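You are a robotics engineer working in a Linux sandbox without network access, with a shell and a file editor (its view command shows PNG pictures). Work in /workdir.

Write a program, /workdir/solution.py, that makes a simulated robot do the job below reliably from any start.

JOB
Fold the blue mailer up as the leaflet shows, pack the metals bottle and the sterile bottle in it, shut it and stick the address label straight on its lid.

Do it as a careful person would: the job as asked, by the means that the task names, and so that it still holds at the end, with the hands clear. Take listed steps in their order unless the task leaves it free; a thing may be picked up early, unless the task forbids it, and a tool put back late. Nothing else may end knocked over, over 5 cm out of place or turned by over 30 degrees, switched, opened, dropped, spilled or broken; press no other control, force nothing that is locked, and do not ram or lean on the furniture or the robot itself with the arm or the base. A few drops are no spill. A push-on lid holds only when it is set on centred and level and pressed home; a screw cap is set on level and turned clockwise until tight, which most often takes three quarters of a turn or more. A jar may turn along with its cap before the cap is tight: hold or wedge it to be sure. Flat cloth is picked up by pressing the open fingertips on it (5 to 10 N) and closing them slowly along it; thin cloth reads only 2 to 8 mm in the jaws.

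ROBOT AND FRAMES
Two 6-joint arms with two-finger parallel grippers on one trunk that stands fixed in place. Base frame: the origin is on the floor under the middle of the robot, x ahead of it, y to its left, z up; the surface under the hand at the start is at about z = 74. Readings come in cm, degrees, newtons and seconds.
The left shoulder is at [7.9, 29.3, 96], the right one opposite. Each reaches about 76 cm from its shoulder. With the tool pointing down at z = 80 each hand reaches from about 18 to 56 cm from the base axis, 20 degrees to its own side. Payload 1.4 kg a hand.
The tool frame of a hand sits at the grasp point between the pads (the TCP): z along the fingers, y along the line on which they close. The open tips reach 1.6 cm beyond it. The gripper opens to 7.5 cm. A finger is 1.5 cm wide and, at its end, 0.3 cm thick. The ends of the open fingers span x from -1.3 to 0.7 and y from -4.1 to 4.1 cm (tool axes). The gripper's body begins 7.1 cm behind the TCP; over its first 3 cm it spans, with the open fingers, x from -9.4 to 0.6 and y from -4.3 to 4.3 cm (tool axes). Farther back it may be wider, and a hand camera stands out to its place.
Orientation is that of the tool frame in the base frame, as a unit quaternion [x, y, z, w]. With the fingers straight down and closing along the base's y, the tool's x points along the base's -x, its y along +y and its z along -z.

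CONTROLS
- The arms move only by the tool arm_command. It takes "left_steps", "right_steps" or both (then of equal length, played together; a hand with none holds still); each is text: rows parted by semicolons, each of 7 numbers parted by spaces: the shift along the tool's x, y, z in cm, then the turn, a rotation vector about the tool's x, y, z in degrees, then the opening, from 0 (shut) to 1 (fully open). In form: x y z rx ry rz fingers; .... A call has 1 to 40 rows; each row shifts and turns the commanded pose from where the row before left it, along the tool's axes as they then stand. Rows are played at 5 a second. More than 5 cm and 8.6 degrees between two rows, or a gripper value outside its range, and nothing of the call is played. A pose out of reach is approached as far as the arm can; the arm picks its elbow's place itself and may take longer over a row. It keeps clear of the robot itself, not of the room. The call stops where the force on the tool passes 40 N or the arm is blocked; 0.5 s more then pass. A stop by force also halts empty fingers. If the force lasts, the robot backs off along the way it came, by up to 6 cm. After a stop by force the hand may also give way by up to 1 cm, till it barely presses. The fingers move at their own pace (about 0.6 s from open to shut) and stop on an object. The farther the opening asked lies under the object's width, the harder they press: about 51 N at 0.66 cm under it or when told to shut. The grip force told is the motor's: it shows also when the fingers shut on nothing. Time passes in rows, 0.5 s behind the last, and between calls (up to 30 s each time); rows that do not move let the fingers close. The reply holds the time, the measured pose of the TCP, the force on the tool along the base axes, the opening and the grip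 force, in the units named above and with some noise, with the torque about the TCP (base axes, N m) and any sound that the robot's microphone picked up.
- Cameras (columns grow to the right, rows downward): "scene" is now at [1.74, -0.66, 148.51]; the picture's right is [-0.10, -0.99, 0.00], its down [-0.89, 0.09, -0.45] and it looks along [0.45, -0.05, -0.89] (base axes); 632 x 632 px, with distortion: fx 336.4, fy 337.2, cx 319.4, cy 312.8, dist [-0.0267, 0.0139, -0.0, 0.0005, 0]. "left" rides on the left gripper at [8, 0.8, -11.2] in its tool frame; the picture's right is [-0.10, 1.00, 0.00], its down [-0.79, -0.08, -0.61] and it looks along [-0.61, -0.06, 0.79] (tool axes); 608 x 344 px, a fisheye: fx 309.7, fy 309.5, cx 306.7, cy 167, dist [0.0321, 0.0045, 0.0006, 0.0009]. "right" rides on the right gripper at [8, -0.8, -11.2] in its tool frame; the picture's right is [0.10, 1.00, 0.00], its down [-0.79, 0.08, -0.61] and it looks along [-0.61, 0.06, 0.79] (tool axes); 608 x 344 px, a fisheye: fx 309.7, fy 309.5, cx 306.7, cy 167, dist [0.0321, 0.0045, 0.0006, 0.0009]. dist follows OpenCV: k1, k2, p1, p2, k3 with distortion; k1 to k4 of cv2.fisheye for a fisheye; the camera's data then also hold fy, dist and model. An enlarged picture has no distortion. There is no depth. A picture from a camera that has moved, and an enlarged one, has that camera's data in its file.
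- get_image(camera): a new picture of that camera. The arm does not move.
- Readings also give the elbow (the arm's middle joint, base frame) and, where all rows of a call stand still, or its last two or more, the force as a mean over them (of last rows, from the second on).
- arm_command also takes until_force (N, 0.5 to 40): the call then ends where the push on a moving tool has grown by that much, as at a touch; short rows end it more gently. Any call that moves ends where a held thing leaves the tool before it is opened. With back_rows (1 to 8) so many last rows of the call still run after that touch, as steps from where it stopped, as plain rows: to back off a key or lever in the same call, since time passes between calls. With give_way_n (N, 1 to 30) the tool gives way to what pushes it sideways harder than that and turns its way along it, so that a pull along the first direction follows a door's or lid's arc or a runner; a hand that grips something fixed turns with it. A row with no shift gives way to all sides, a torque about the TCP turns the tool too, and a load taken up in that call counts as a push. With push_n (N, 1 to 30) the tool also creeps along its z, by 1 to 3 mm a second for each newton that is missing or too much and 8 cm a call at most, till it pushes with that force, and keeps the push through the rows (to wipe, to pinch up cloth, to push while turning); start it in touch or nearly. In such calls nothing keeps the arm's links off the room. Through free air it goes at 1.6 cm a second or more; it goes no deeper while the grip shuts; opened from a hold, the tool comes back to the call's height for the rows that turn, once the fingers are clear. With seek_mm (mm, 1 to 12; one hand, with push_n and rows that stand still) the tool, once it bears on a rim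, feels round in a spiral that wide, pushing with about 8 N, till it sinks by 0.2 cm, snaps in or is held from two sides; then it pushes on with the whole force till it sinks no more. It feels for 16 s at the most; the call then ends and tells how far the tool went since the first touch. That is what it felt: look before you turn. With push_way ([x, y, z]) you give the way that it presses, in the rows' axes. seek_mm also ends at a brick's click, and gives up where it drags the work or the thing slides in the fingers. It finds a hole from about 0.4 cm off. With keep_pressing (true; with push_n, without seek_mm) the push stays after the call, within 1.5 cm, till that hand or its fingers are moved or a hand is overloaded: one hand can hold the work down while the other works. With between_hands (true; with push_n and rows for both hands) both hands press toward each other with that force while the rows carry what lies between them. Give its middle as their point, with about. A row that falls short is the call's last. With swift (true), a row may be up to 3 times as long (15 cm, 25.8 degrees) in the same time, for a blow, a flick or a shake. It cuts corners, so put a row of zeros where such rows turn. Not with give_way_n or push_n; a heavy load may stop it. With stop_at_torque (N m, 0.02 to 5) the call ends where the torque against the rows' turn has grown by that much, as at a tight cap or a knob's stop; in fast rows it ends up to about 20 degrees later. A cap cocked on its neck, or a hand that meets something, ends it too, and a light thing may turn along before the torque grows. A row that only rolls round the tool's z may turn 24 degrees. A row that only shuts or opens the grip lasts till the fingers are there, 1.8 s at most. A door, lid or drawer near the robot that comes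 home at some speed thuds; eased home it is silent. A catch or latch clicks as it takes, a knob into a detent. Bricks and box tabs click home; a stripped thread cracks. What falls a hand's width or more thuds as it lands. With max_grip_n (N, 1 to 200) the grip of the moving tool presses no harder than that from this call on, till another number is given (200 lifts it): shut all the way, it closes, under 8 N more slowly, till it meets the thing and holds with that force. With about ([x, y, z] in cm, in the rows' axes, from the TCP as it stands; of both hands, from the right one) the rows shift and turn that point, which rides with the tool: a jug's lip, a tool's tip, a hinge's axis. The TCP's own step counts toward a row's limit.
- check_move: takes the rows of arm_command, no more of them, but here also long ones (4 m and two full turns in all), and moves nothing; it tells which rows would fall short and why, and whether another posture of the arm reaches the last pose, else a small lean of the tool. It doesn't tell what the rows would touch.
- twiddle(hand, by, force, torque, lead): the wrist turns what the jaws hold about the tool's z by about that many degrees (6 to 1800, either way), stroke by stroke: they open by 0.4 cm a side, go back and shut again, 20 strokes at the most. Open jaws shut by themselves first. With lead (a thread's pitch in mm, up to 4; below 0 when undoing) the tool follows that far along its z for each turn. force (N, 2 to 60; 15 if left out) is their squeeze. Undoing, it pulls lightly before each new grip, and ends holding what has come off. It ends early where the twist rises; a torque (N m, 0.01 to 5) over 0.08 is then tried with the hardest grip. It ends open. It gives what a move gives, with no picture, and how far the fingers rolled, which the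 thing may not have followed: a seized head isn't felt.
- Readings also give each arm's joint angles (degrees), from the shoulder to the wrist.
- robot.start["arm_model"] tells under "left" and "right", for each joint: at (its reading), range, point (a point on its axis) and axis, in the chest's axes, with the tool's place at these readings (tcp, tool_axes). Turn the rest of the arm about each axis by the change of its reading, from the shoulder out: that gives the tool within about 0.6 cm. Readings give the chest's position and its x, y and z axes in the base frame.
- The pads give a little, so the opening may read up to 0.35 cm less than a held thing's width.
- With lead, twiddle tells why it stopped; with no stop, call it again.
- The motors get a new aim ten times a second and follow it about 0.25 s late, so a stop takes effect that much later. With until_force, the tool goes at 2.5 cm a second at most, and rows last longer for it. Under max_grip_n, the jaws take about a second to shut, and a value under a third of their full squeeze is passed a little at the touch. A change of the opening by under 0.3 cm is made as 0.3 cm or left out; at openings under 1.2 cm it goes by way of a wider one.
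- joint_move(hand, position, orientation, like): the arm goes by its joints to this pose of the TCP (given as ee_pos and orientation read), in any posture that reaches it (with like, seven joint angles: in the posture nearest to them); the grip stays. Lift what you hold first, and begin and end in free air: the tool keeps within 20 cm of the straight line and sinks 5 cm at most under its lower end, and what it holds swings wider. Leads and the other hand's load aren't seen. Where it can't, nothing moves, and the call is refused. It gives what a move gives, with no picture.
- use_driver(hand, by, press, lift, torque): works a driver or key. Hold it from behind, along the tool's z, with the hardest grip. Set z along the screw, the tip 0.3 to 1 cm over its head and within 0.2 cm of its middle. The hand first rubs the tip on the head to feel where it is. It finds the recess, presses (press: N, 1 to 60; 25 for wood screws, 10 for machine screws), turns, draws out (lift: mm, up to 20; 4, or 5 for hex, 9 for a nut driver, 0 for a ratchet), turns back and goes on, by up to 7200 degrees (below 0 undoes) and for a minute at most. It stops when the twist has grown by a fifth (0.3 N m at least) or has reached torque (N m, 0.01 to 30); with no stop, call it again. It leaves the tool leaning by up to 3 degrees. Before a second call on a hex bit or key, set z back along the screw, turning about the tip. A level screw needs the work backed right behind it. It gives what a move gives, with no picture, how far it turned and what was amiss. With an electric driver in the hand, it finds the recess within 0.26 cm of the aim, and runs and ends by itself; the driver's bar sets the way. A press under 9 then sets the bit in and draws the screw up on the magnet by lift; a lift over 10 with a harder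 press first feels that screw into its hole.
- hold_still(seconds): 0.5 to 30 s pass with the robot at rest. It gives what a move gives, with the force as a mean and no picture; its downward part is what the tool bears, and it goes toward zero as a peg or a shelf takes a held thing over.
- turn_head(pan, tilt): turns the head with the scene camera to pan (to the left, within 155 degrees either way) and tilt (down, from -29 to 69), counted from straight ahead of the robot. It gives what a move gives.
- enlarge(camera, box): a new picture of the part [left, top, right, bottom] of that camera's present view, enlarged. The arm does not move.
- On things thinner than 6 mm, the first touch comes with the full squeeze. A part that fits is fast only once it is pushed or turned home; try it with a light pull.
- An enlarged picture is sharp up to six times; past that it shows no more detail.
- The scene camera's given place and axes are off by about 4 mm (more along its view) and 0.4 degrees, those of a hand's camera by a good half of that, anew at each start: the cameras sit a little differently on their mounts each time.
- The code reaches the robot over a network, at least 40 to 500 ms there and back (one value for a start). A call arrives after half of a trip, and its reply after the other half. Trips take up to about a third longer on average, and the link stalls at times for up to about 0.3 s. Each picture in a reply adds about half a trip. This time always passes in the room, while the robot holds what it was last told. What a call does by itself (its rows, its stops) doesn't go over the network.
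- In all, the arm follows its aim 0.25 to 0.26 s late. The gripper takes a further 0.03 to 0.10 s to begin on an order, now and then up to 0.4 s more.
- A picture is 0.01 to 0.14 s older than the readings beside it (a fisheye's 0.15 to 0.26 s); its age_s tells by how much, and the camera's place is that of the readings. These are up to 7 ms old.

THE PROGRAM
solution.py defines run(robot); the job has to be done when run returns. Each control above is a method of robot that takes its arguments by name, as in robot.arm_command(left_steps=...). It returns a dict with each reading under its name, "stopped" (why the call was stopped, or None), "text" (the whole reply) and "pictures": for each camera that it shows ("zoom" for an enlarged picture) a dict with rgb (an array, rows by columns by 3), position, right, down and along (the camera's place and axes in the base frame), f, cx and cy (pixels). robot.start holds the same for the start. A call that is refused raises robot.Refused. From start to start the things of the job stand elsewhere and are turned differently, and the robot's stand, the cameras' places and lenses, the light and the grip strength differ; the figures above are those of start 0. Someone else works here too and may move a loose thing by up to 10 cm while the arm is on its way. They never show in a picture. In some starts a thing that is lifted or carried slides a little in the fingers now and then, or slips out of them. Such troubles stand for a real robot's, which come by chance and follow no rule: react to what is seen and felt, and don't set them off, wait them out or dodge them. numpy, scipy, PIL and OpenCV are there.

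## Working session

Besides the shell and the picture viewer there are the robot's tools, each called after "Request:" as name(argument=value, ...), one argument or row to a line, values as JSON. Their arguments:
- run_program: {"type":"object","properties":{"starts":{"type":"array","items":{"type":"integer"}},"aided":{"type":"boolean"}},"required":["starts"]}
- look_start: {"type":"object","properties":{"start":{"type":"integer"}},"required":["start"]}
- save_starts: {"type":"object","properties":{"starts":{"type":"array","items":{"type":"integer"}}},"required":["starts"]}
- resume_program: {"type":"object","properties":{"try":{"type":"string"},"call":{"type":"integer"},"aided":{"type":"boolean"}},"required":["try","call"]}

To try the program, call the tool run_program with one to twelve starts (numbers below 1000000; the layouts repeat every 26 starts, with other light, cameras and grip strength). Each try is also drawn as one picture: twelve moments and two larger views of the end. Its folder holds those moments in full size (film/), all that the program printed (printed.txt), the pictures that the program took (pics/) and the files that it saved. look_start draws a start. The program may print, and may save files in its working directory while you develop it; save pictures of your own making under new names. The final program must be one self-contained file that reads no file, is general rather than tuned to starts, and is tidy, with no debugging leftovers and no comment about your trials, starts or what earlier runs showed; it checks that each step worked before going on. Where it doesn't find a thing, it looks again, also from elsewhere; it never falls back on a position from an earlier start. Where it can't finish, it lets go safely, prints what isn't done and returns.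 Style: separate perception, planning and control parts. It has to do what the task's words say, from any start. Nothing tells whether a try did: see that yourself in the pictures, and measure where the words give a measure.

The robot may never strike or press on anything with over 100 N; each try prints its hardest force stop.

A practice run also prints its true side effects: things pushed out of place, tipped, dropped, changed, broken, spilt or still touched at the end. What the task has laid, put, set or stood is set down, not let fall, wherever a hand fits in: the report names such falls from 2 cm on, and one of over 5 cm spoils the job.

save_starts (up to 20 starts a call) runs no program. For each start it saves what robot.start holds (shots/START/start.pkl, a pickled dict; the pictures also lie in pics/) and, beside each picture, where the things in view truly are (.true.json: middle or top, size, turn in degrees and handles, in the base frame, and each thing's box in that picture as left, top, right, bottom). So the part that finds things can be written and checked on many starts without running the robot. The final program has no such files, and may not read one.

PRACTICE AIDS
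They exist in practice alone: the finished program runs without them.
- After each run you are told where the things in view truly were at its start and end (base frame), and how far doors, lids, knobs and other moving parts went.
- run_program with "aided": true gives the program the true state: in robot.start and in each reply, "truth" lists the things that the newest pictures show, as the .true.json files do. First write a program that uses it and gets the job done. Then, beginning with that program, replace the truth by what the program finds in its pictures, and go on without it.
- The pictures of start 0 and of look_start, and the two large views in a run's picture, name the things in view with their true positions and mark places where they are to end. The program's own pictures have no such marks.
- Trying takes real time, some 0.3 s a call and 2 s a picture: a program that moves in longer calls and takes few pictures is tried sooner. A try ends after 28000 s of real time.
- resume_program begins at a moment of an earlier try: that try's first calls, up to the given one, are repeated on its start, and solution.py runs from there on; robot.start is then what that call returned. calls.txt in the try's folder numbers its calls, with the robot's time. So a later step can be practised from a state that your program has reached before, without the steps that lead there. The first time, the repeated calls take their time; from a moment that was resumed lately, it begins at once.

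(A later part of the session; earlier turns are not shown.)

View /workdir/v/a.png

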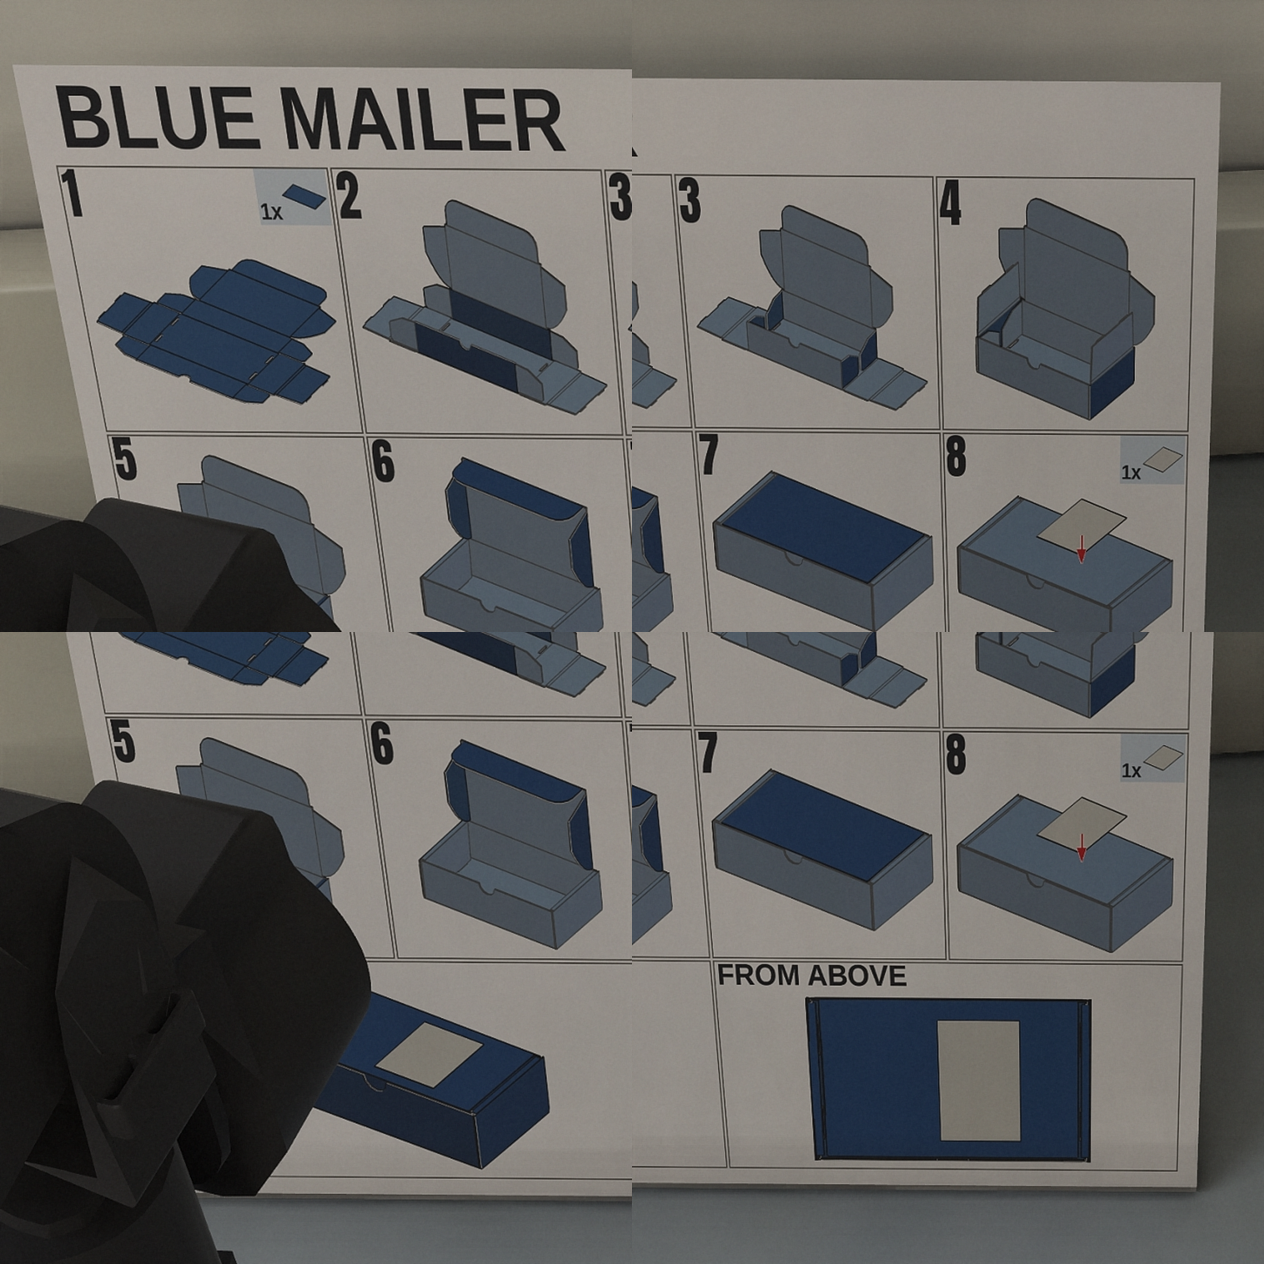

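View /workdir/v/b.png

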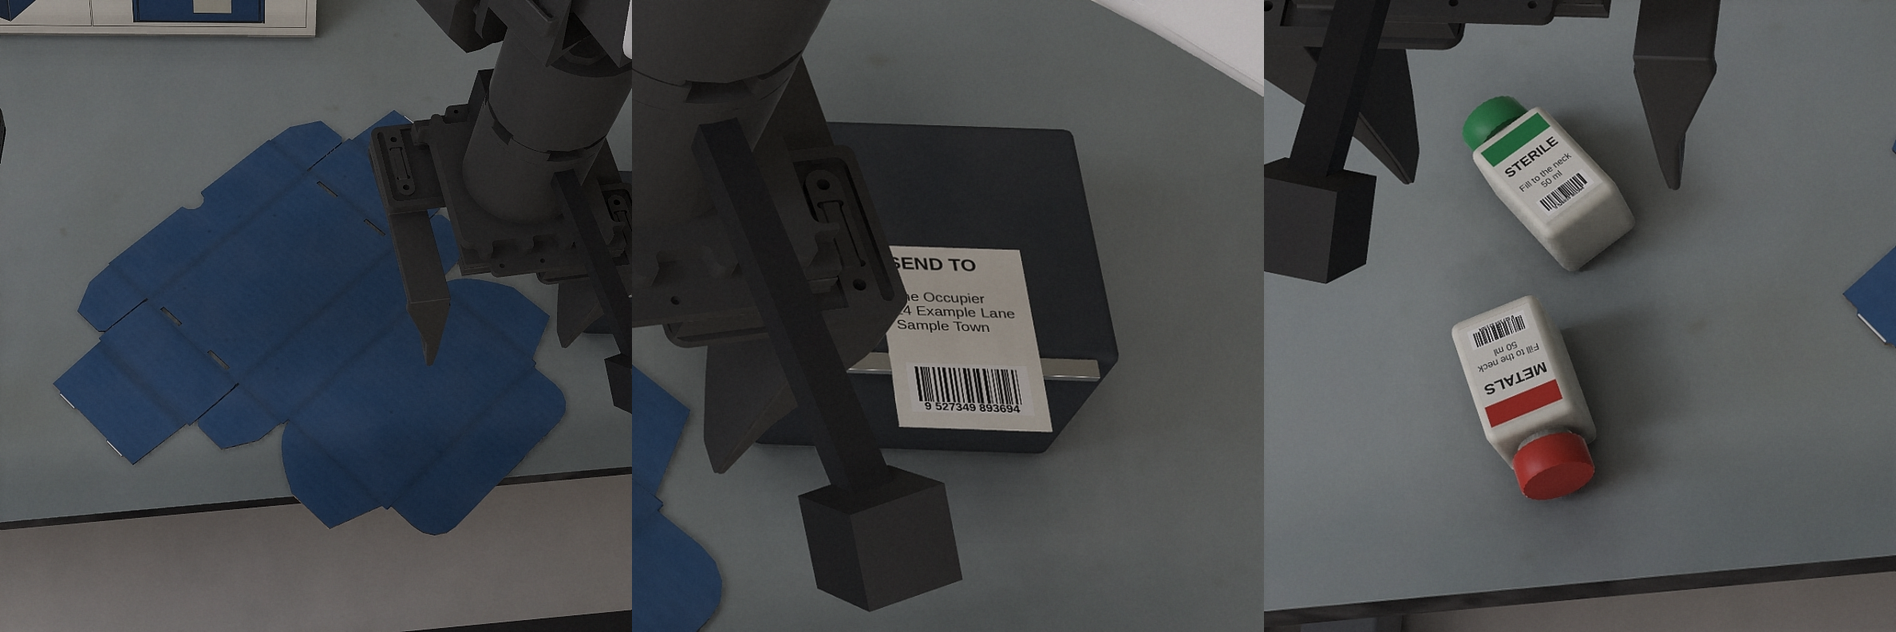

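```bash
cd /workdir; cat > lay.py <<'E'
import json,glob,pickle,numpy as np
for s in range(26):
    T={}
    for f in glob.glob(f'shots/{s}/pics/*.true.json'):
        for t in json.load(open(f))['things']: T[t['name']]=t
    d=pickle.load(open(f'shots/{s}/start.pkl','rb'))
    o=f'{s:2d} '
    for n in ['blue mailer','metals bottle','sterile bottle','address label']:
        t=T.get(n)
        o+= f"| {t['centre']} {t['yaw']:.0f} {t['size'] if n=='blue mailer' or s<3 else ''}" if t else '| -'
    print(o, d['head pan, tilt'], set(k for k in T if not k.startswith('blue mailer'))-{'metals bottle','sterile bottle','address label'} or '')
E
python3 lay.py
```

```text
 0 | [49.7, -5.7, 74.1] 129 [19.1, 10.6, 0.2]| [36.6, 24.2, 75.7] 110 [3.4, 7.1, 3.4]| [46.5, 24.4, 75.7] -51 [3.4, 7.1, 3.4]| [41.4, -35.8, 81.5] -98 [5.6, 8.0, 0.0] [-5.9, 63.0] 
 1 | [45.6, -7.4, 74.1] -111 [19.1, 10.6, 0.2]| [53.3, 21.8, 75.7] -35 [3.4, 7.1, 3.4]| [62.7, 16.3, 75.7] -4 [3.4, 7.1, 3.4]| [58.2, -35.3, 81.5] -103 [5.6, 8.0, 0.0] [1.6, 46.4] 
 2 | [39.0, -13.9, 74.1] -94 [19.1, 10.6, 0.2]| [41.4, 19.5, 75.7] -75 [3.4, 7.1, 3.4]| [54.9, 20.7, 75.7] -139 [3.4, 7.1, 3.4]| [55.4, -36.9, 81.5] -125 [5.6, 8.0, 0.0] [-8.7, 58.5] 
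 3 | [46.2, -5.0, 74.1] 95 [19.1, 10.6, 0.2]| [33.2, 21.1, 75.7] -41 | [43.4, 32.2, 75.7] 148 | [32.9, -32.7, 81.5] -109  [-2.4, 62.5] {'label feeder'}
 4 | [49.1, -1.5, 74.1] -63 [19.1, 10.6, 0.2]| [40.4, 31.6, 75.7] -50 | [60.6, 31.9, 75.7] -68 | [36.5, -35.7, 81.5] -75  [-3.9, 59.1] {'label feeder'}
 5 | [44.2, -9.9, 74.1] 21 [19.1, 10.6, 0.2]| [63.3, 6.9, 75.7] 6 | [50.4, 18.4, 75.7] 141 | [41.7, -38.7, 81.5] -121  [-7.3, 62.8] {'label feeder'}
 6 | [39.0, 12.2, 74.1] -99 [19.1, 10.6, 0.2]| [44.2, 32.5, 75.9] -60 | [55.3, 30.4, 75.7] -34 | [45.3, -30.7, 81.5] -58  [-7.0, 54.8] 
 7 | [38.0, 18.2, 74.1] -117 [19.1, 10.6, 0.2]| [38.1, 41.3, 75.7] 1 | [58.5, 34.8, 75.7] -59 | [61.0, -19.4, 81.5] -125  [9.9, 59.4] 
 8 | [42.3, -6.0, 74.1] -69 [19.1, 10.6, 0.2]| [66.5, 29.2, 75.7] -113 | [61.8, 19.5, 75.7] -172 | [49.8, -34.0, 81.5] -73  [-7.7, 58.9] 
 9 | [49.9, -2.5, 74.1] 109 [19.1, 10.6, 0.2]| [53.2, 35.5, 75.7] 3 | [48.8, 25.1, 75.7] -111 | [48.9, -29.6, 81.5] -120  [0.8, 66.4] 
10 | [45.6, 2.5, 74.1] -151 [19.1, 10.6, 0.2]| [55.8, 28.7, 75.7] 78 | [41.6, 26.9, 75.7] -163 | [57.6, -40.4, 81.5] -97  [-3.3, 55.3] 
11 | [49.0, 23.0, 74.1] -150 [19.1, 10.6, 0.2]| [44.3, 42.3, 75.7] -173 | [62.5, 44.5, 75.7] 169 | [52.5, -17.0, 81.5] -126  [12.5, 54.5] 
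12 | [33.8, -8.6, 74.1] -50 [19.1, 10.6, 0.2]| [47.0, 21.2, 75.7] -152 | [37.1, 40.9, 75.7] 29 | [38.4, -35.5, 81.5] -71  [0.8, 64.9] 
13 | [38.0, -8.0, 74.1] -113 [19.1, 10.6, 0.2]| [52.8, 17.8, 75.7] 162 | [41.1, 19.8, 75.7] 123 | [41.7, -36.9, 81.5] -80  [-13.5, 61.2] {'label feeder'}
14 | [41.8, -8.9, 74.1] -119 [19.1, 10.6, 0.2]| [45.3, 20.7, 75.7] 153 | [31.6, 18.5, 75.7] -93 | [38.8, -32.6, 81.5] -119  [0.4, 53.0] {'label feeder'}
15 | [38.2, 12.6, 74.1] -179 [19.1, 10.6, 0.2]| [36.5, 38.9, 75.7] 75 | [27.1, 31.6, 75.7] -173 | [51.7, -21.2, 81.5] -101  [10.0, 61.9] 
16 | [37.0, 10.7, 74.1] -104 [19.1, 10.6, 0.2]| [41.9, 41.1, 75.7] 14 | [57.3, 33.1, 75.7] 84 | [54.8, -23.9, 81.5] -58  [11.5, 59.4] 
17 | [35.8, -3.4, 74.1] -99 [19.1, 10.6, 0.2]| [50.4, 17.6, 75.7] -4 | [26.7, 30.0, 75.7] -86 | [35.3, -45.5, 81.5] -128  [-13.5, 66.2] 
18 | [45.5, 16.4, 74.1] 164 [19.1, 10.6, 0.2]| [37.2, 39.9, 75.7] -112 | [47.7, 41.7, 75.7] -139 | [57.0, -27.8, 81.5] -70  [5.3, 58.3] 
19 | [36.7, 1.2, 74.1] -90 [19.1, 10.6, 0.2]| [43.4, 26.0, 75.7] -17 | [49.5, 14.9, 75.8] -167 | [53.0, -33.1, 81.5] -94  [0.7, 65.3] 
20 | [37.1, 5.7, 74.1] -92 [19.1, 10.6, 0.2]| [34.9, 36.2, 75.7] 122 | [55.1, 32.0, 75.7] -4 | [40.3, -43.4, 81.5] -75  [-5.5, 58.2] 
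21 | [44.4, -6.4, 74.1] -120 [19.1, 10.6, 0.2]| [52.7, 25.0, 75.7] 52 | [58.2, 11.1, 75.8] -153 | [59.7, -35.7, 81.5] -54  [-4.2, 58.9] 
22 | [42.8, 7.7, 74.1] -20 [19.1, 10.6, 0.2]| [45.0, 44.8, 75.7] -160 | [55.1, 44.4, 75.7] 169 | [48.0, -22.9, 81.5] -72  [6.2, 67.1] {'label feeder'}
23 | [42.5, 2.5, 74.1] 126 [19.1, 10.6, 0.2]| [55.7, 30.7, 75.7] -27 | [55.0, 40.7, 75.7] 83 | [49.4, -34.5, 81.5] -73  [0.7, 59.9] 
24 | [50.1, 5.5, 74.1] -130 [19.1, 10.6, 0.2]| [49.1, 29.3, 75.7] 84 | [57.2, 40.4, 75.7] -76 | [63.7, -25.1, 81.5] -96  [5.9, 57.0] 
25 | [42.2, 1.9, 74.1] -36 [19.1, 10.6, 0.2]| [38.3, 40.2, 75.7] -14 | [50.0, 31.6, 75.7] 79 | [46.5, -23.9, 81.5] -123  [6.3, 63.6] {'label feeder'}
```

View /workdir/v/m1.png

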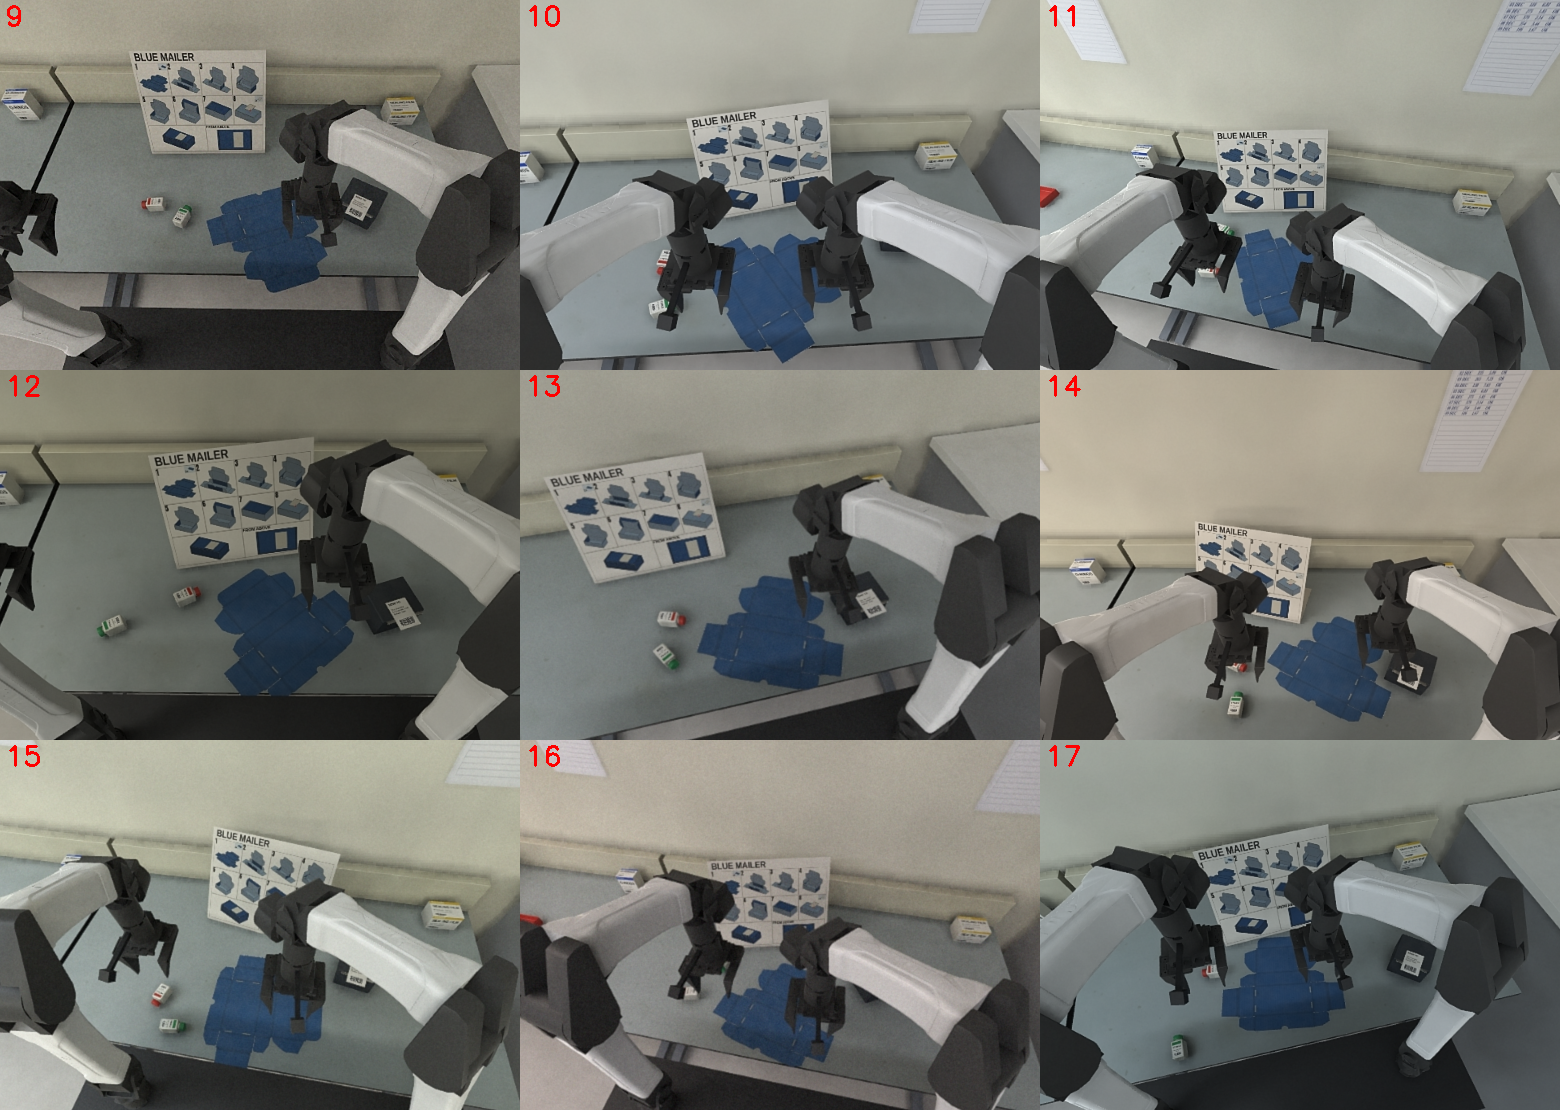

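View /workdir/v/m2.png

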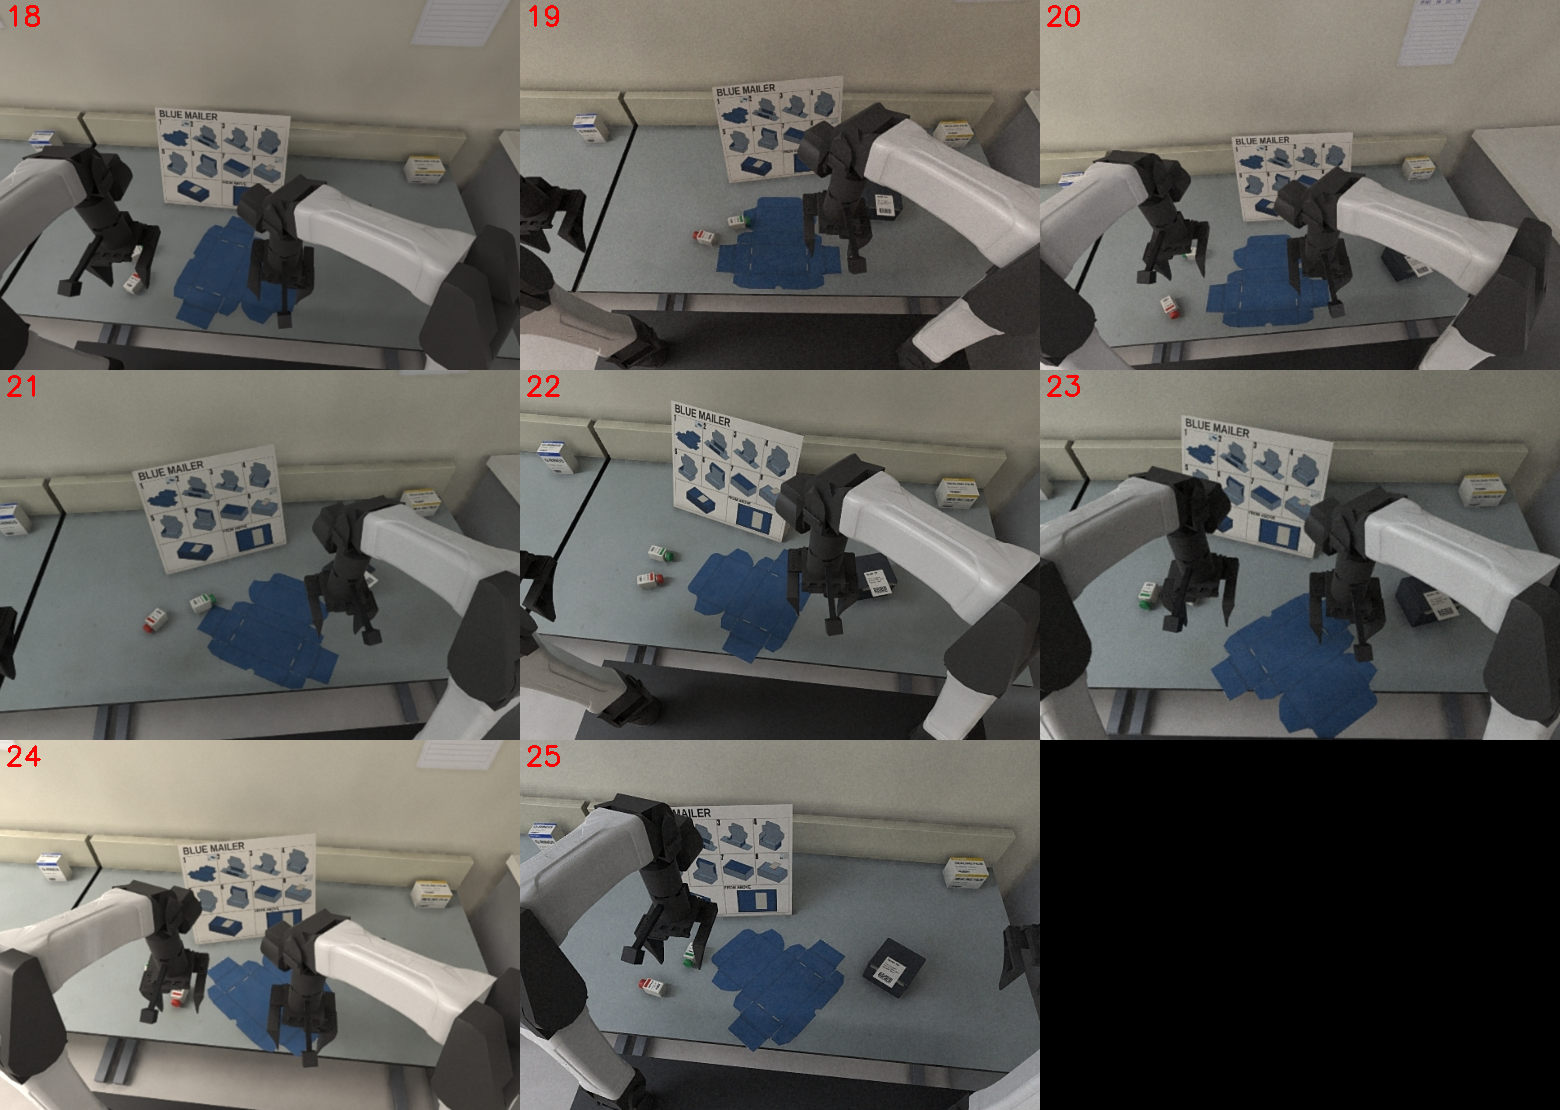

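```bash
cd /workdir; cat > geo.py <<'E'
import json,glob,pickle,numpy as np,collections
A=collections.defaultdict(list)
for s in range(26):
    T={}
    for f in glob.glob(f'shots/{s}/pics/*.true.json'):
        for t in json.load(open(f))['things']: T[t['name']]=t
    m=T['blue mailer']; a=np.radians(m['yaw']); R=np.array([[np.cos(a),np.sin(a),0],[-np.sin(a),np.cos(a),0],[0,0,1]]); c=np.array(m['centre'])*[1,1,0]+[0,0,74]
    for n,t in T.items():
        if n.startswith('blue mailer '):
            for k in ['centre','pivot','top']:
                if k in t: A[n,k].append(R@(np.array(t[k])-c))
            if 'handles' in t: A[n,'handle'].append(R@(np.array(t['handles'][0])-c))
            if 'axis' in t: A[n,'axis'].append(R@np.array(t['axis']))
    if 'label feeder' in T: print(T['label feeder'], T['address label'])
for k in sorted(A): print(k[0][12:],k[1],len(A[k]),np.round(np.mean(A[k],0),2),np.round(np.std(A[k],0).max(),2))
E
python3 geo.py
```

```text
{'name': 'label feeder', 'centre': [37.0, -34.1, 77.7], 'size': [12.0, 11.8, 7.5], 'yaw': -109.0, 'tilt': 0, 'foot_top_z': [74.0, 81.5], 'box': [14, 105, 104, 198]} {'name': 'address label', 'centre': [32.9, -32.7, 81.5], 'size': [5.6, 8.0, 0.0], 'yaw': -109.0, 'tilt': 0, 'foot_top_z': [81.5, 81.6], 'box': [19, 116, 60, 167]}
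{'name': 'label feeder', 'centre': [40.6, -34.6, 77.7], 'size': [12.0, 11.8, 7.5], 'yaw': -75.0, 'tilt': 0, 'foot_top_z': [74.0, 81.5], 'box': [-7, 115, 87, 216]} {'name': 'address label', 'centre': [36.5, -35.7, 81.5], 'size': [5.6, 8.0, 0.0], 'yaw': -75.0, 'tilt': 0, 'foot_top_z': [81.5, 81.6], 'box': [-13, 131, 29, 184]}
{'name': 'label feeder', 'centre': [45.3, -40.9, 77.7], 'size': [12.0, 11.8, 7.5], 'yaw': -121.0, 'tilt': 0, 'foot_top_z': [74.0, 81.5], 'box': [-57, 156, 4, 225]} {'name': 'address label', 'centre': [41.7, -38.7, 81.5], 'size': [5.6, 8.0, 0.0], 'yaw': -121.0, 'tilt': 0, 'foot_top_z': [81.5, 81.6], 'box': [-54, 171, -29, 203]}
{'name': 'label feeder', 'centre': [46.0, -36.1, 77.7], 'size': [12.0, 11.8, 7.5], 'yaw': -80.0, 'tilt': 0, 'foot_top_z': [74.0, 81.5], 'box': [-63, 147, -5, 216]} {'name': 'address label', 'centre': [41.7, -36.9, 81.5], 'size': [5.6, 8.0, 0.0], 'yaw': -80.0, 'tilt': 0, 'foot_top_z': [81.5, 81.6], 'box': [-63, 166, -47, 192]}
{'name': 'label feeder', 'centre': [42.5, -34.6, 77.7], 'size': [12.0, 11.8, 7.5], 'yaw': -119.0, 'tilt': 0, 'foot_top_z': [74.0, 81.5], 'box': [-15, 131, 74, 229]} {'name': 'address label', 'centre': [38.8, -32.6, 81.5], 'size': [5.6, 8.0, 0.0], 'yaw': -119.0, 'tilt': 0, 'foot_top_z': [81.5, 81.6], 'box': [-9, 150, 30, 199]}
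{'name': 'label feeder', 'centre': [52.0, -21.5, 77.7], 'size': [12.0, 11.8, 7.5], 'yaw': -72.0, 'tilt': 0, 'foot_top_z': [74.0, 81.5], 'box': [-18, 194, 51, 262]} {'name': 'address label', 'centre': [48.0, -22.9, 81.5], 'size': [5.6, 8.0, 0.0], 'yaw': -72.0, 'tilt': 0, 'foot_top_z': [81.5, 81.6], 'box': [-21, 211, 10, 240]}
{'name': 'label feeder', 'centre': [50.1, -26.3, 77.7], 'size': [12.0, 11.8, 7.5], 'yaw': -123.0, 'tilt': 0, 'foot_top_z': [74.0, 81.5], 'box': [19, 163, 96, 250]} {'name': 'address label', 'centre': [46.5, -23.9, 81.5], 'size': [5.6, 8.0, 0.0], 'yaw': -123.0, 'tilt': 0, 'foot_top_z': [81.5, 81.6], 'box': [28, 179, 59, 223]}
back wall axis 21 [ 1. -0.  0.] 0.01
back wall centre 21 [0.   7.82 0.1 ] 0.05
back wall pivot 21 [-0.   5.3  0.1] 0.05
front wall axis 22 [-1.  0.  0.] 0.01
front wall centre 22 [-0.02 -7.74  0.1 ] 0.05
front wall pivot 22 [-0.01 -5.29  0.1 ] 0.04
inside top 26 [-0.    0.41  0.2 ] 0.04
left back ear axis 13 [0. 1. 0.] 0.0
left back ear centre 13 [-11.63   7.68   0.1 ] 0.07
left back ear handle 13 [-13.42   7.26   0.1 ] 0.08
left back ear pivot 13 [-9.32  7.86  0.1 ] 0.07
left front ear axis 20 [0. 1. 0.] 0.01
left front ear centre 20 [-11.64  -7.63   0.1 ] 0.07
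left front ear handle 20 [-13.45  -7.24   0.1 ] 0.08
left front ear pivot 20 [-9.36 -7.83  0.1 ] 0.06
left inner wall axis 14 [0. 1. 0.] 0.01
left inner wall centre 14 [-17.52   0.05   0.1 ] 0.11
left inner wall handle 14 [-19.2    0.04   0.1 ] 0.1
left inner wall pivot 14 [-15.06   0.04   0.1 ] 0.08
left lid wing axis 8 [-0.  1.  0.] 0.0
left lid wing centre 8 [-10.62  15.68   0.1 ] 0.07
left lid wing handle 8 [-12.17  16.81   0.1 ] 0.07
left lid wing pivot 8 [-8.77 15.39  0.1 ] 0.08
left outer wall axis 20 [0. 1. 0.] 0.0
left outer wall centre 20 [-12.09   0.05   0.1 ] 0.06
left outer wall pivot 20 [-9.59  0.03  0.1 ] 0.06
left wall top axis 17 [0. 1. 0.] 0.01
left wall top centre 17 [-14.84   0.04   0.1 ] 0.08
left wall top pivot 17 [-14.57   0.04   0.1 ] 0.08
lid axis 13 [1. 0. 0.] 0.01
lid centre 13 [-1.00e-02  1.55e+01  1.00e-01] 0.1
lid pivot 13 [-1.00e-02  1.03e+01  1.00e-01] 0.08
right back ear axis 22 [-0. -1.  0.] 0.01
right back ear centre 22 [11.63  7.64  0.1 ] 0.06
right back ear handle 22 [13.44  7.25  0.1 ] 0.08
right back ear pivot 22 [9.35 7.85 0.1 ] 0.06
right front ear axis 23 [-0. -1.  0.] 0.01
right front ear centre 23 [11.62 -7.64  0.1 ] 0.06
right front ear handle 23 [13.44 -7.25  0.1 ] 0.08
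right front ear pivot 23 [ 9.33 -7.84  0.1 ] 0.06
right inner wall axis 20 [-0. -1.  0.] 0.01
right inner wall centre 20 [17.51 -0.    0.1 ] 0.09
right inner wall handle 20 [ 1.92e+01 -1.00e-02  1.00e-01] 0.09
right inner wall pivot 20 [ 1.506e+01 -1.000e-02  1.000e-01] 0.09
right lid wing axis 14 [-0. -1.  0.] 0.01
right lid wing centre 14 [10.58 15.68  0.1 ] 0.09
right lid wing handle 14 [12.15 16.84  0.1 ] 0.11
right lid wing pivot 14 [ 8.75 15.4   0.1 ] 0.1
right outer wall axis 23 [-0. -1.  0.] 0.01
right outer wall centre 23 [12.08 -0.    0.1 ] 0.06
right outer wall pivot 23 [ 9.58 -0.    0.1 ] 0.06
right wall top axis 21 [-0. -1.  0.] 0.01
right wall top centre 21 [14.82  0.    0.1 ] 0.08
right wall top pivot 21 [14.58 -0.    0.1 ] 0.07
tuck flap axis 8 [1. 0. 0.] 0.01
tuck flap centre 8 [-0.05 22.86  0.1 ] 0.14
tuck flap handle 8 [-0.07 24.27  0.1 ] 0.11
tuck flap pivot 8 [-0.05 20.64  0.1 ] 0.11
```

```bash
cd /workdir; cat > solution.py <<'E'
import pickle,time,numpy as np
def run(robot):
    def show(r,t0):
        print(round(time.time()-t0,2),r['time'],r['right_ee_pos'],r['right_orientation'],r['right_wrist_force'],r['stopped'],list(r.get('pictures',{})), 'truth' in r and len(r['truth']))
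    t0=time.time(); r=robot.arm_command(right_steps="0 0 0 0 0 0 1"); show(r,t0); print(r['text']); print(r.keys())
    for i in range(3):
        t0=time.time(); r=robot.arm_command(right_steps="0 0 0 0 0 0 1"); show(r,t0)
    t0=time.time(); r=robot.arm_command(right_steps=";".join(["-1 -1 0 0 0 0 1"]*10)); show(r,t0)
    for i in range(3):
        t0=time.time(); r=robot.arm_command(right_steps="0 0 0 0 0 0 1"); show(r,t0)
    for i in range(6):
        t0=time.time(); r=robot.arm_command(right_steps="-0.2 0 0 0 0 0 1"); show(r,t0)
    for i in range(6):
        t0=time.time(); r=robot.arm_command(right_steps="0.2 0 0 0 0 0 1"); show(r,t0)
    t0=time.time(); r=robot.arm_command(right_steps=";".join(["0 0 0 0 0 0 1"]*40)); show(r,t0)
    t0=time.time(); r=robot.hold_still(seconds=5); show(r,t0)
    t0=time.time(); r=robot.get_image(camera='scene'); show(r,t0)
    t0=time.time(); r=robot.get_image(camera='right'); show(r,t0)
    t0=time.time(); r=robot.enlarge(camera='scene',box=[100,100,300,300]); show(r,t0)
    t0=time.time(); r=robot.check_move(right_steps="-50 0 0 0 0 0 1"); print(time.time()-t0,r)
    t0=time.time(); r=robot.turn_head(pan=0,tilt=60); show(r,t0)
    print(r['truth'] if 'truth' in r else None)
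E
```

```text
(no output)
```

Request:
run_program(
  starts=[19],
  aided=true,
)

```text
start 19: the program crashed; ended at 37 s after 23 calls; force stops 0; side effects: none; picture: runs/004_start19/film.png
truly, at the start (base frame, cm): blue mailer middle [36.7, 1.2, 74.1], turned -90.0 degrees; metals bottle middle [43.4, 26.0, 75.7], turned -17.0 degrees; blue mailer inside top [37.1, 1.2, 74.2], turned -90.0 degrees; sterile bottle middle [49.5, 14.9, 75.8], turned -167.0 degrees; address label middle [53.0, -33.1, 81.5], turned -94.0 degrees; blue mailer right front ear middle [29.0, -10.4, 74.1], turned to -0.0 degrees (shut 90.0, open 0.0); blue mailer right outer wall middle [36.6, -10.9, 74.1], turned to -0.0 degrees (shut 90.0, open 0.0); blue mailer front wall middle [28.9, 1.2, 74.1], turned to 0.0 degrees (shut 90.0, open 0.0); blue mailer right wall top middle [36.6, -13.6, 74.1], turned to 0.0 degrees (shut 90.0, open 0.0); blue mailer right inner wall middle [36.6, -16.3, 74.1], turned to 0.0 degrees (shut 90.0, open 0.0); blue mailer right back ear middle [44.3, -10.4, 74.1], turned to 0.0 degrees (shut 90.0, open 0.0); blue mailer back wall middle [44.5, 1.2, 74.1], turned to -0.0 degrees (shut 90.0, open 0.0); blue mailer left front ear middle [29.0, 12.8, 74.1], turned to -0.0 degrees (shut 90.0, open 0.0); blue mailer left outer wall middle [36.7, 13.3, 74.1], turned to 0.0 degrees (shut 90.0, open 0.0); blue mailer right lid wing middle [52.3, -9.4, 74.1], turned to 0.0 degrees (shut 90.0, open 0.0); blue mailer left wall top middle [36.7, 16.0, 74.1], turned to 0.0 degrees (shut 90.0, open 0.0)
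truly, at the end (base frame, cm): blue mailer middle [36.7, 1.2, 74.1], turned -90.0 degrees; metals bottle middle [43.4, 26.0, 75.7], turned -17.0 degrees; blue mailer inside top [37.1, 1.2, 74.2], turned -90.0 degrees; sterile bottle middle [49.5, 14.9, 75.8], turned -167.0 degrees; address label middle [53.0, -33.1, 81.5], turned -94.0 degrees; blue mailer right inner wall middle [36.6, -16.3, 74.1], turned to 0.0 degrees (shut 90.0, open 0.0); blue mailer right wall top middle [36.6, -13.6, 74.1], turned to 0.0 degrees (shut 90.0, open 0.0); blue mailer right outer wall middle [36.6, -10.9, 74.1], turned to -0.0 degrees (shut 90.0, open 0.0); blue mailer right front ear middle [29.0, -10.4, 74.1], turned to -0.0 degrees (shut 90.0, open 0.0); blue mailer right back ear middle [44.3, -10.4, 74.1], turned to 0.0 degrees (shut 90.0, open 0.0); blue mailer right lid wing middle [52.3, -9.4, 74.1], turned to 0.0 degrees (shut 90.0, open 0.0); label feeder middle [57.3, -33.4, 77.7], turned -94.0 degrees; blue mailer front wall middle [28.9, 1.2, 74.1], turned to 0.0 degrees (shut 90.0, open 0.0); blue mailer back wall middle [44.5, 1.2, 74.1], turned to -0.0 degrees (shut 90.0, open 0.0); blue mailer lid middle [52.2, 1.2, 74.1], turned to -0.0 degrees (shut 90.0, open 0.0); blue mailer left inner wall middle [36.7, 18.7, 74.1], turned to 0.0 degrees (shut 90.0, open 0.0)
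truly, parts that move: blue mailer right front ear turns from 90 (shut) to 0 (open) degrees: -0 at the start, -0 to -0 on the way, -0 at the end; blue mailer right outer wall turns from 90 (shut) to 0 (open) degrees: -0 at the start, -0 to -0 on the way, -0 at the end; blue mailer front wall turns from 90 (shut) to 0 (open) degrees: 0 at the start, 0 to 0 on the way, 0 at the end; blue mailer right wall top turns from 90 (shut) to 0 (open) degrees: 0 at the start, 0 to 0 on the way, 0 at the end; blue mailer right inner wall turns from 90 (shut) to 0 (open) degrees: 0 at the start, 0 to 0 on the way, 0 at the end; blue mailer right back ear turns from 90 (shut) to 0 (open) degrees: 0 at the start, 0 to 0 on the way, 0 at the end; blue mailer back wall turns from 90 (shut) to 0 (open) degrees: -0 at the start, -0 to -0 on the way, -0 at the end; blue mailer left front ear turns from 90 (shut) to 0 (open) degrees: -0 at the start, -0 to -0 on the way, -0 at the end
 -9.81, 101.41] [-0.009, 1.0, 0.0, 0.002] [0.5, -0.1, -0.7] None [] 16
0.3 3.9 [25.43, -9.81, 101.41] [-0.009, 1.0, 0.0, 0.002] [0.0, 0.0, -0.2] None [] 16
0.88 6.7 [35.5, -19.62, 101.47] [-0.001, 1.0, -0.001, 0.01] [-4.6, -1.2, -2.6] None [] 16
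0.56 7.7 [35.46, -19.69, 101.47] [-0.005, 1.0, -0.001, 0.009] [-4.7, -1.2, -3.2] None [] 16
0.29 8.7 [35.46, -19.69, 101.48] [-0.005, 1.0, -0.001, 0.009] [-4.2, -0.1, -2.8] None [] 16
0.28 9.7 [35.47, -19.69, 101.48] [-0.004, 1.0, -0.001, 0.01] [-4.6, -0.2, -2.7] None [] 16
0.29 10.6 [35.69, -19.61, 101.57] [-0.004, 1.0, -0.001, 0.011] [-4.9, -1.6, -2.5] None [] 16
0.32 11.7 [35.83, -19.6, 101.59] [-0.005, 1.0, -0.001, 0.01] [-4.4, -1.0, -2.9] None [] 16
0.3 12.6 [35.94, -19.59, 101.46] [-0.005, 1.0, -0.001, 0.009] [-3.7, -1.5, -2.4] None [] 16
0.49 13.6 [36.21, -19.55, 101.58] [-0.005, 1.0, -0.001, 0.01] [-4.6, -1.2, -3.4] None [] 16
0.32 14.7 [36.44, -19.51, 101.6] [-0.005, 1.0, -0.001, 0.01] [-5.2, -0.8, -3.7] None [] 16
0.3 15.7 [36.59, -19.56, 101.62] [-0.005, 1.0, -0.001, 0.009] [-5.0, -1.0, -2.3] None [] 16
0.3 16.7 [36.61, -19.56, 101.57] [-0.005, 1.0, -0.001, 0.009] [-2.7, 0.3, -0.8] None [] 16
0.29 17.7 [36.61, -19.55, 101.58] [-0.005, 1.0, -0.001, 0.009] [-0.1, 0.0, 0.4] None [] 16
0.47 18.6 [36.61, -19.54, 101.58] [-0.005, 1.0, -0.001, 0.009] [2.4, -0.2, 1.0] None [] 16
0.28 19.6 [36.32, -19.6, 101.28] [-0.006, 1.0, -0.003, 0.003] [2.9, 1.0, 1.0] None [] 16
0.28 20.6 [36.13, -19.65, 101.09] [-0.006, 1.0, -0.004, -0.002] [3.3, 1.6, 1.5] None [] 16
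0.28 21.6 [35.87, -19.69, 100.87] [-0.007, 1.0, -0.005, -0.007] [5.1, 2.3, 1.4] None [] 16
2.09 30.4 [35.82, -19.7, 100.91] [-0.007, 1.0, -0.005, -0.006] [3.8, 1.6, 1.2] None [] 16
1.55 36.1 [35.77, -19.7, 100.93] [-0.007, 1.0, -0.005, -0.007] [2.6, 0.5, 2.0] None [] 16
Traceback (most recent call last):
  File "solution.py", line 17, in run
    t0=time.time(); r=robot.get_image(camera='scene'); show(r,t0)
                                                       ~~~~^^^^^^
  File "solution.py", line 4, in show
    print(round(time.time()-t0,2),r['time'],r['right_ee_pos'],r['right_orientation'],r['right_wrist_force'],r['stopped'],list(r.get('pictures',{})), 'truth' in r and len(r['truth']))
                                  ~^^^^^^^^
KeyError: 'time'
```

```bash
cd /workdir; d=$(ls -d runs/* | tail -1); cut -c1-600 $d/printed.txt; ls $d/pics | wc -l
```

```text
0.29 0.9 [25.43, -9.81, 101.41] [-0.009, 1.0, 0.0, 0.002] [-0.1, 0.4, 0.4] None [] 16
time: 0.9
left_ee_pos: [25.52, 47.07, 101.82]
left_orientation: [-0.005, 1.0, 0.005, -0.003]
left_wrist_force: [-0.8, -0.3, -0.3]
left_mean force: [-0.28, -0.06, -0.22]
left_wrist_torque: [-0.06, 0.01, 0.02]
left_opening: 7.5
left_finger_force: 0.1
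left_joint angles: [-35.2, 5.2, 0.0, 90.5, 84.2, 90.7, -34.6]
left_elbow: [9.59, 32.5, 122.3]
right_ee_pos: [25.43, -9.81, 101.41]
right_orientation: [-0.009, 1.0, 0.0, 0.002]
right_wrist_force: [-0.1, 0.4, 0.4]
right_mean force: [-0.16, 0.13, 0.02]
right_wrist_torque: [-0.02, 0.0, 0.01]
right_opening: 7.5
right_finger_force: 0.0
right_joint angles: [40.5, 9.1, 0.0, 87.0, 83.7, 90.2, 39.5]
right_elbow: [10.69, -25.99, 122.11]
right joints allow a turn about the tool's z of: [80.0, -170.0]
chest position: [0.01, -0.01, 96.01]
chest axes: [[1.0, 0.0, 0.0], [0.0, 1.0, 0.0], [0.0, 0.0, 1.0]]
head pan, tilt: [0.7, 65.3]
dict_keys(['stopped', 'text', 'time', 'left_ee_pos', 'left_orientation', 'left_wrist_force', 'left_mean force', 'left_wrist_torque', 'left_opening', 'left_finger_force', 'left_joint angles', 'left_elbow', 'right_ee_pos', 'right_orientation', 'right_wrist_force', 'right_mean force', 'right_wrist_torque', 'right_opening', 'right_finger_force', 'right_joint angles', 'right_elbow', "right joints allow a turn about the tool's z of", 'chest position', 'chest axes', 'head pan, tilt', 'truth', 'pictures'])
0.28 1.9 [25.43, -9.81, 101.41] [-0.009, 1.0, 0.0, 0.002] [-0.4, -0.4, 0.2] None [] 16
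0.28 2.9 [25.43, -9.81, 101.41] [-0.009, 1.0, 0.0, 0.002] [0.5, -0.1, -0.7] None [] 16
0.3 3.9 [25.43, -9.81, 101.41] [-0.009, 1.0, 0.0, 0.002] [0.0, 0.0, -0.2] None [] 16
0.88 6.7 [35.5, -19.62, 101.47] [-0.001, 1.0, -0.001, 0.01] [-4.6, -1.2, -2.6] None [] 16
0.56 7.7 [35.46, -19.69, 101.47] [-0.005, 1.0, -0.001, 0.009] [-4.7, -1.2, -3.2] None [] 16
0.29 8.7 [35.46, -19.69, 101.48] [-0.005, 1.0, -0.001, 0.009] [-4.2, -0.1, -2.8] None [] 16
0.28 9.7 [35.47, -19.69, 101.48] [-0.004, 1.0, -0.001, 0.01] [-4.6, -0.2, -2.7] None [] 16
0.29 10.6 [35.69, -19.61, 101.57] [-0.004, 1.0, -0.001, 0.011] [-4.9, -1.6, -2.5] None [] 16
0.32 11.7 [35.83, -19.6, 101.59] [-0.005, 1.0, -0.001, 0.01] [-4.4, -1.0, -2.9] None [] 16
0.3 12.6 [35.94, -19.59, 101.46] [-0.005, 1.0, -0.001, 0.009] [-3.7, -1.5, -2.4] None [] 16
0.49 13.6 [36.21, -19.55, 101.58] [-0.005, 1.0, -0.001, 0.01] [-4.6, -1.2, -3.4] None [] 16
0.32 14.7 [36.44, -19.51, 101.6] [-0.005, 1.0, -0.001, 0.01] [-5.2, -0.8, -3.7] None [] 16
0.3 15.7 [36.59, -19.56, 101.62] [-0.005, 1.0, -0.001, 0.009] [-5.0, -1.0, -2.3] None [] 16
0.3 16.7 [36.61, -19.56, 101.57] [-0.005, 1.0, -0.001, 0.009] [-2.7, 0.3, -0.8] None [] 16
0.29 17.7 [36.61, -19.55, 101.58] [-0.005, 1.0, -0.001, 0.009] [-0.1, 0.0, 0.4] None [] 16
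0.47 18.6 [36.61, -19.54, 101.58] [-0.005, 1.0, -0.001, 0.009] [2.4, -0.2, 1.0] None [] 16
0.28 19.6 [36.32, -19.6, 101.28] [-0.006, 1.0, -0.003, 0.003] [2.9, 1.0, 1.0] None [] 16
0.28 20.6 [36.13, -19.65, 101.09] [-0.006, 1.0, -0.004, -0.002] [3.3, 1.6, 1.5] None [] 16
0.28 21.6 [35.87, -19.69, 100.87] [-0.007, 1.0, -0.005, -0.007] [5.1, 2.3, 1.4] None [] 16
2.09 30.4 [35.82, -19.7, 100.91] [-0.007, 1.0, -0.005, -0.006] [3.8, 1.6, 1.2] None [] 16
1.55 36.1 [35.77, -19.7, 100.93] [-0.007, 1.0, -0.005, -0.007] [2.6, 0.5, 2.0] None [] 16
Traceback (most recent call last):
  File "solution.py", line 17, in run
    t0=time.time(); r=robot.get_image(camera='scene'); show(r,t0)
                                                       ~~~~^^^^^^
  File "solution.py", line 4, in show
    print(round(time.time()-t0,2),r['time'],r['right_ee_pos'],r['right_orientation'],r['right_wrist_force'],r['stopped'],list(r.get('pictures',{})), 'truth' in r and len(r['truth']))
                                  ~^^^^^^^^
KeyError: 'time'
8
```

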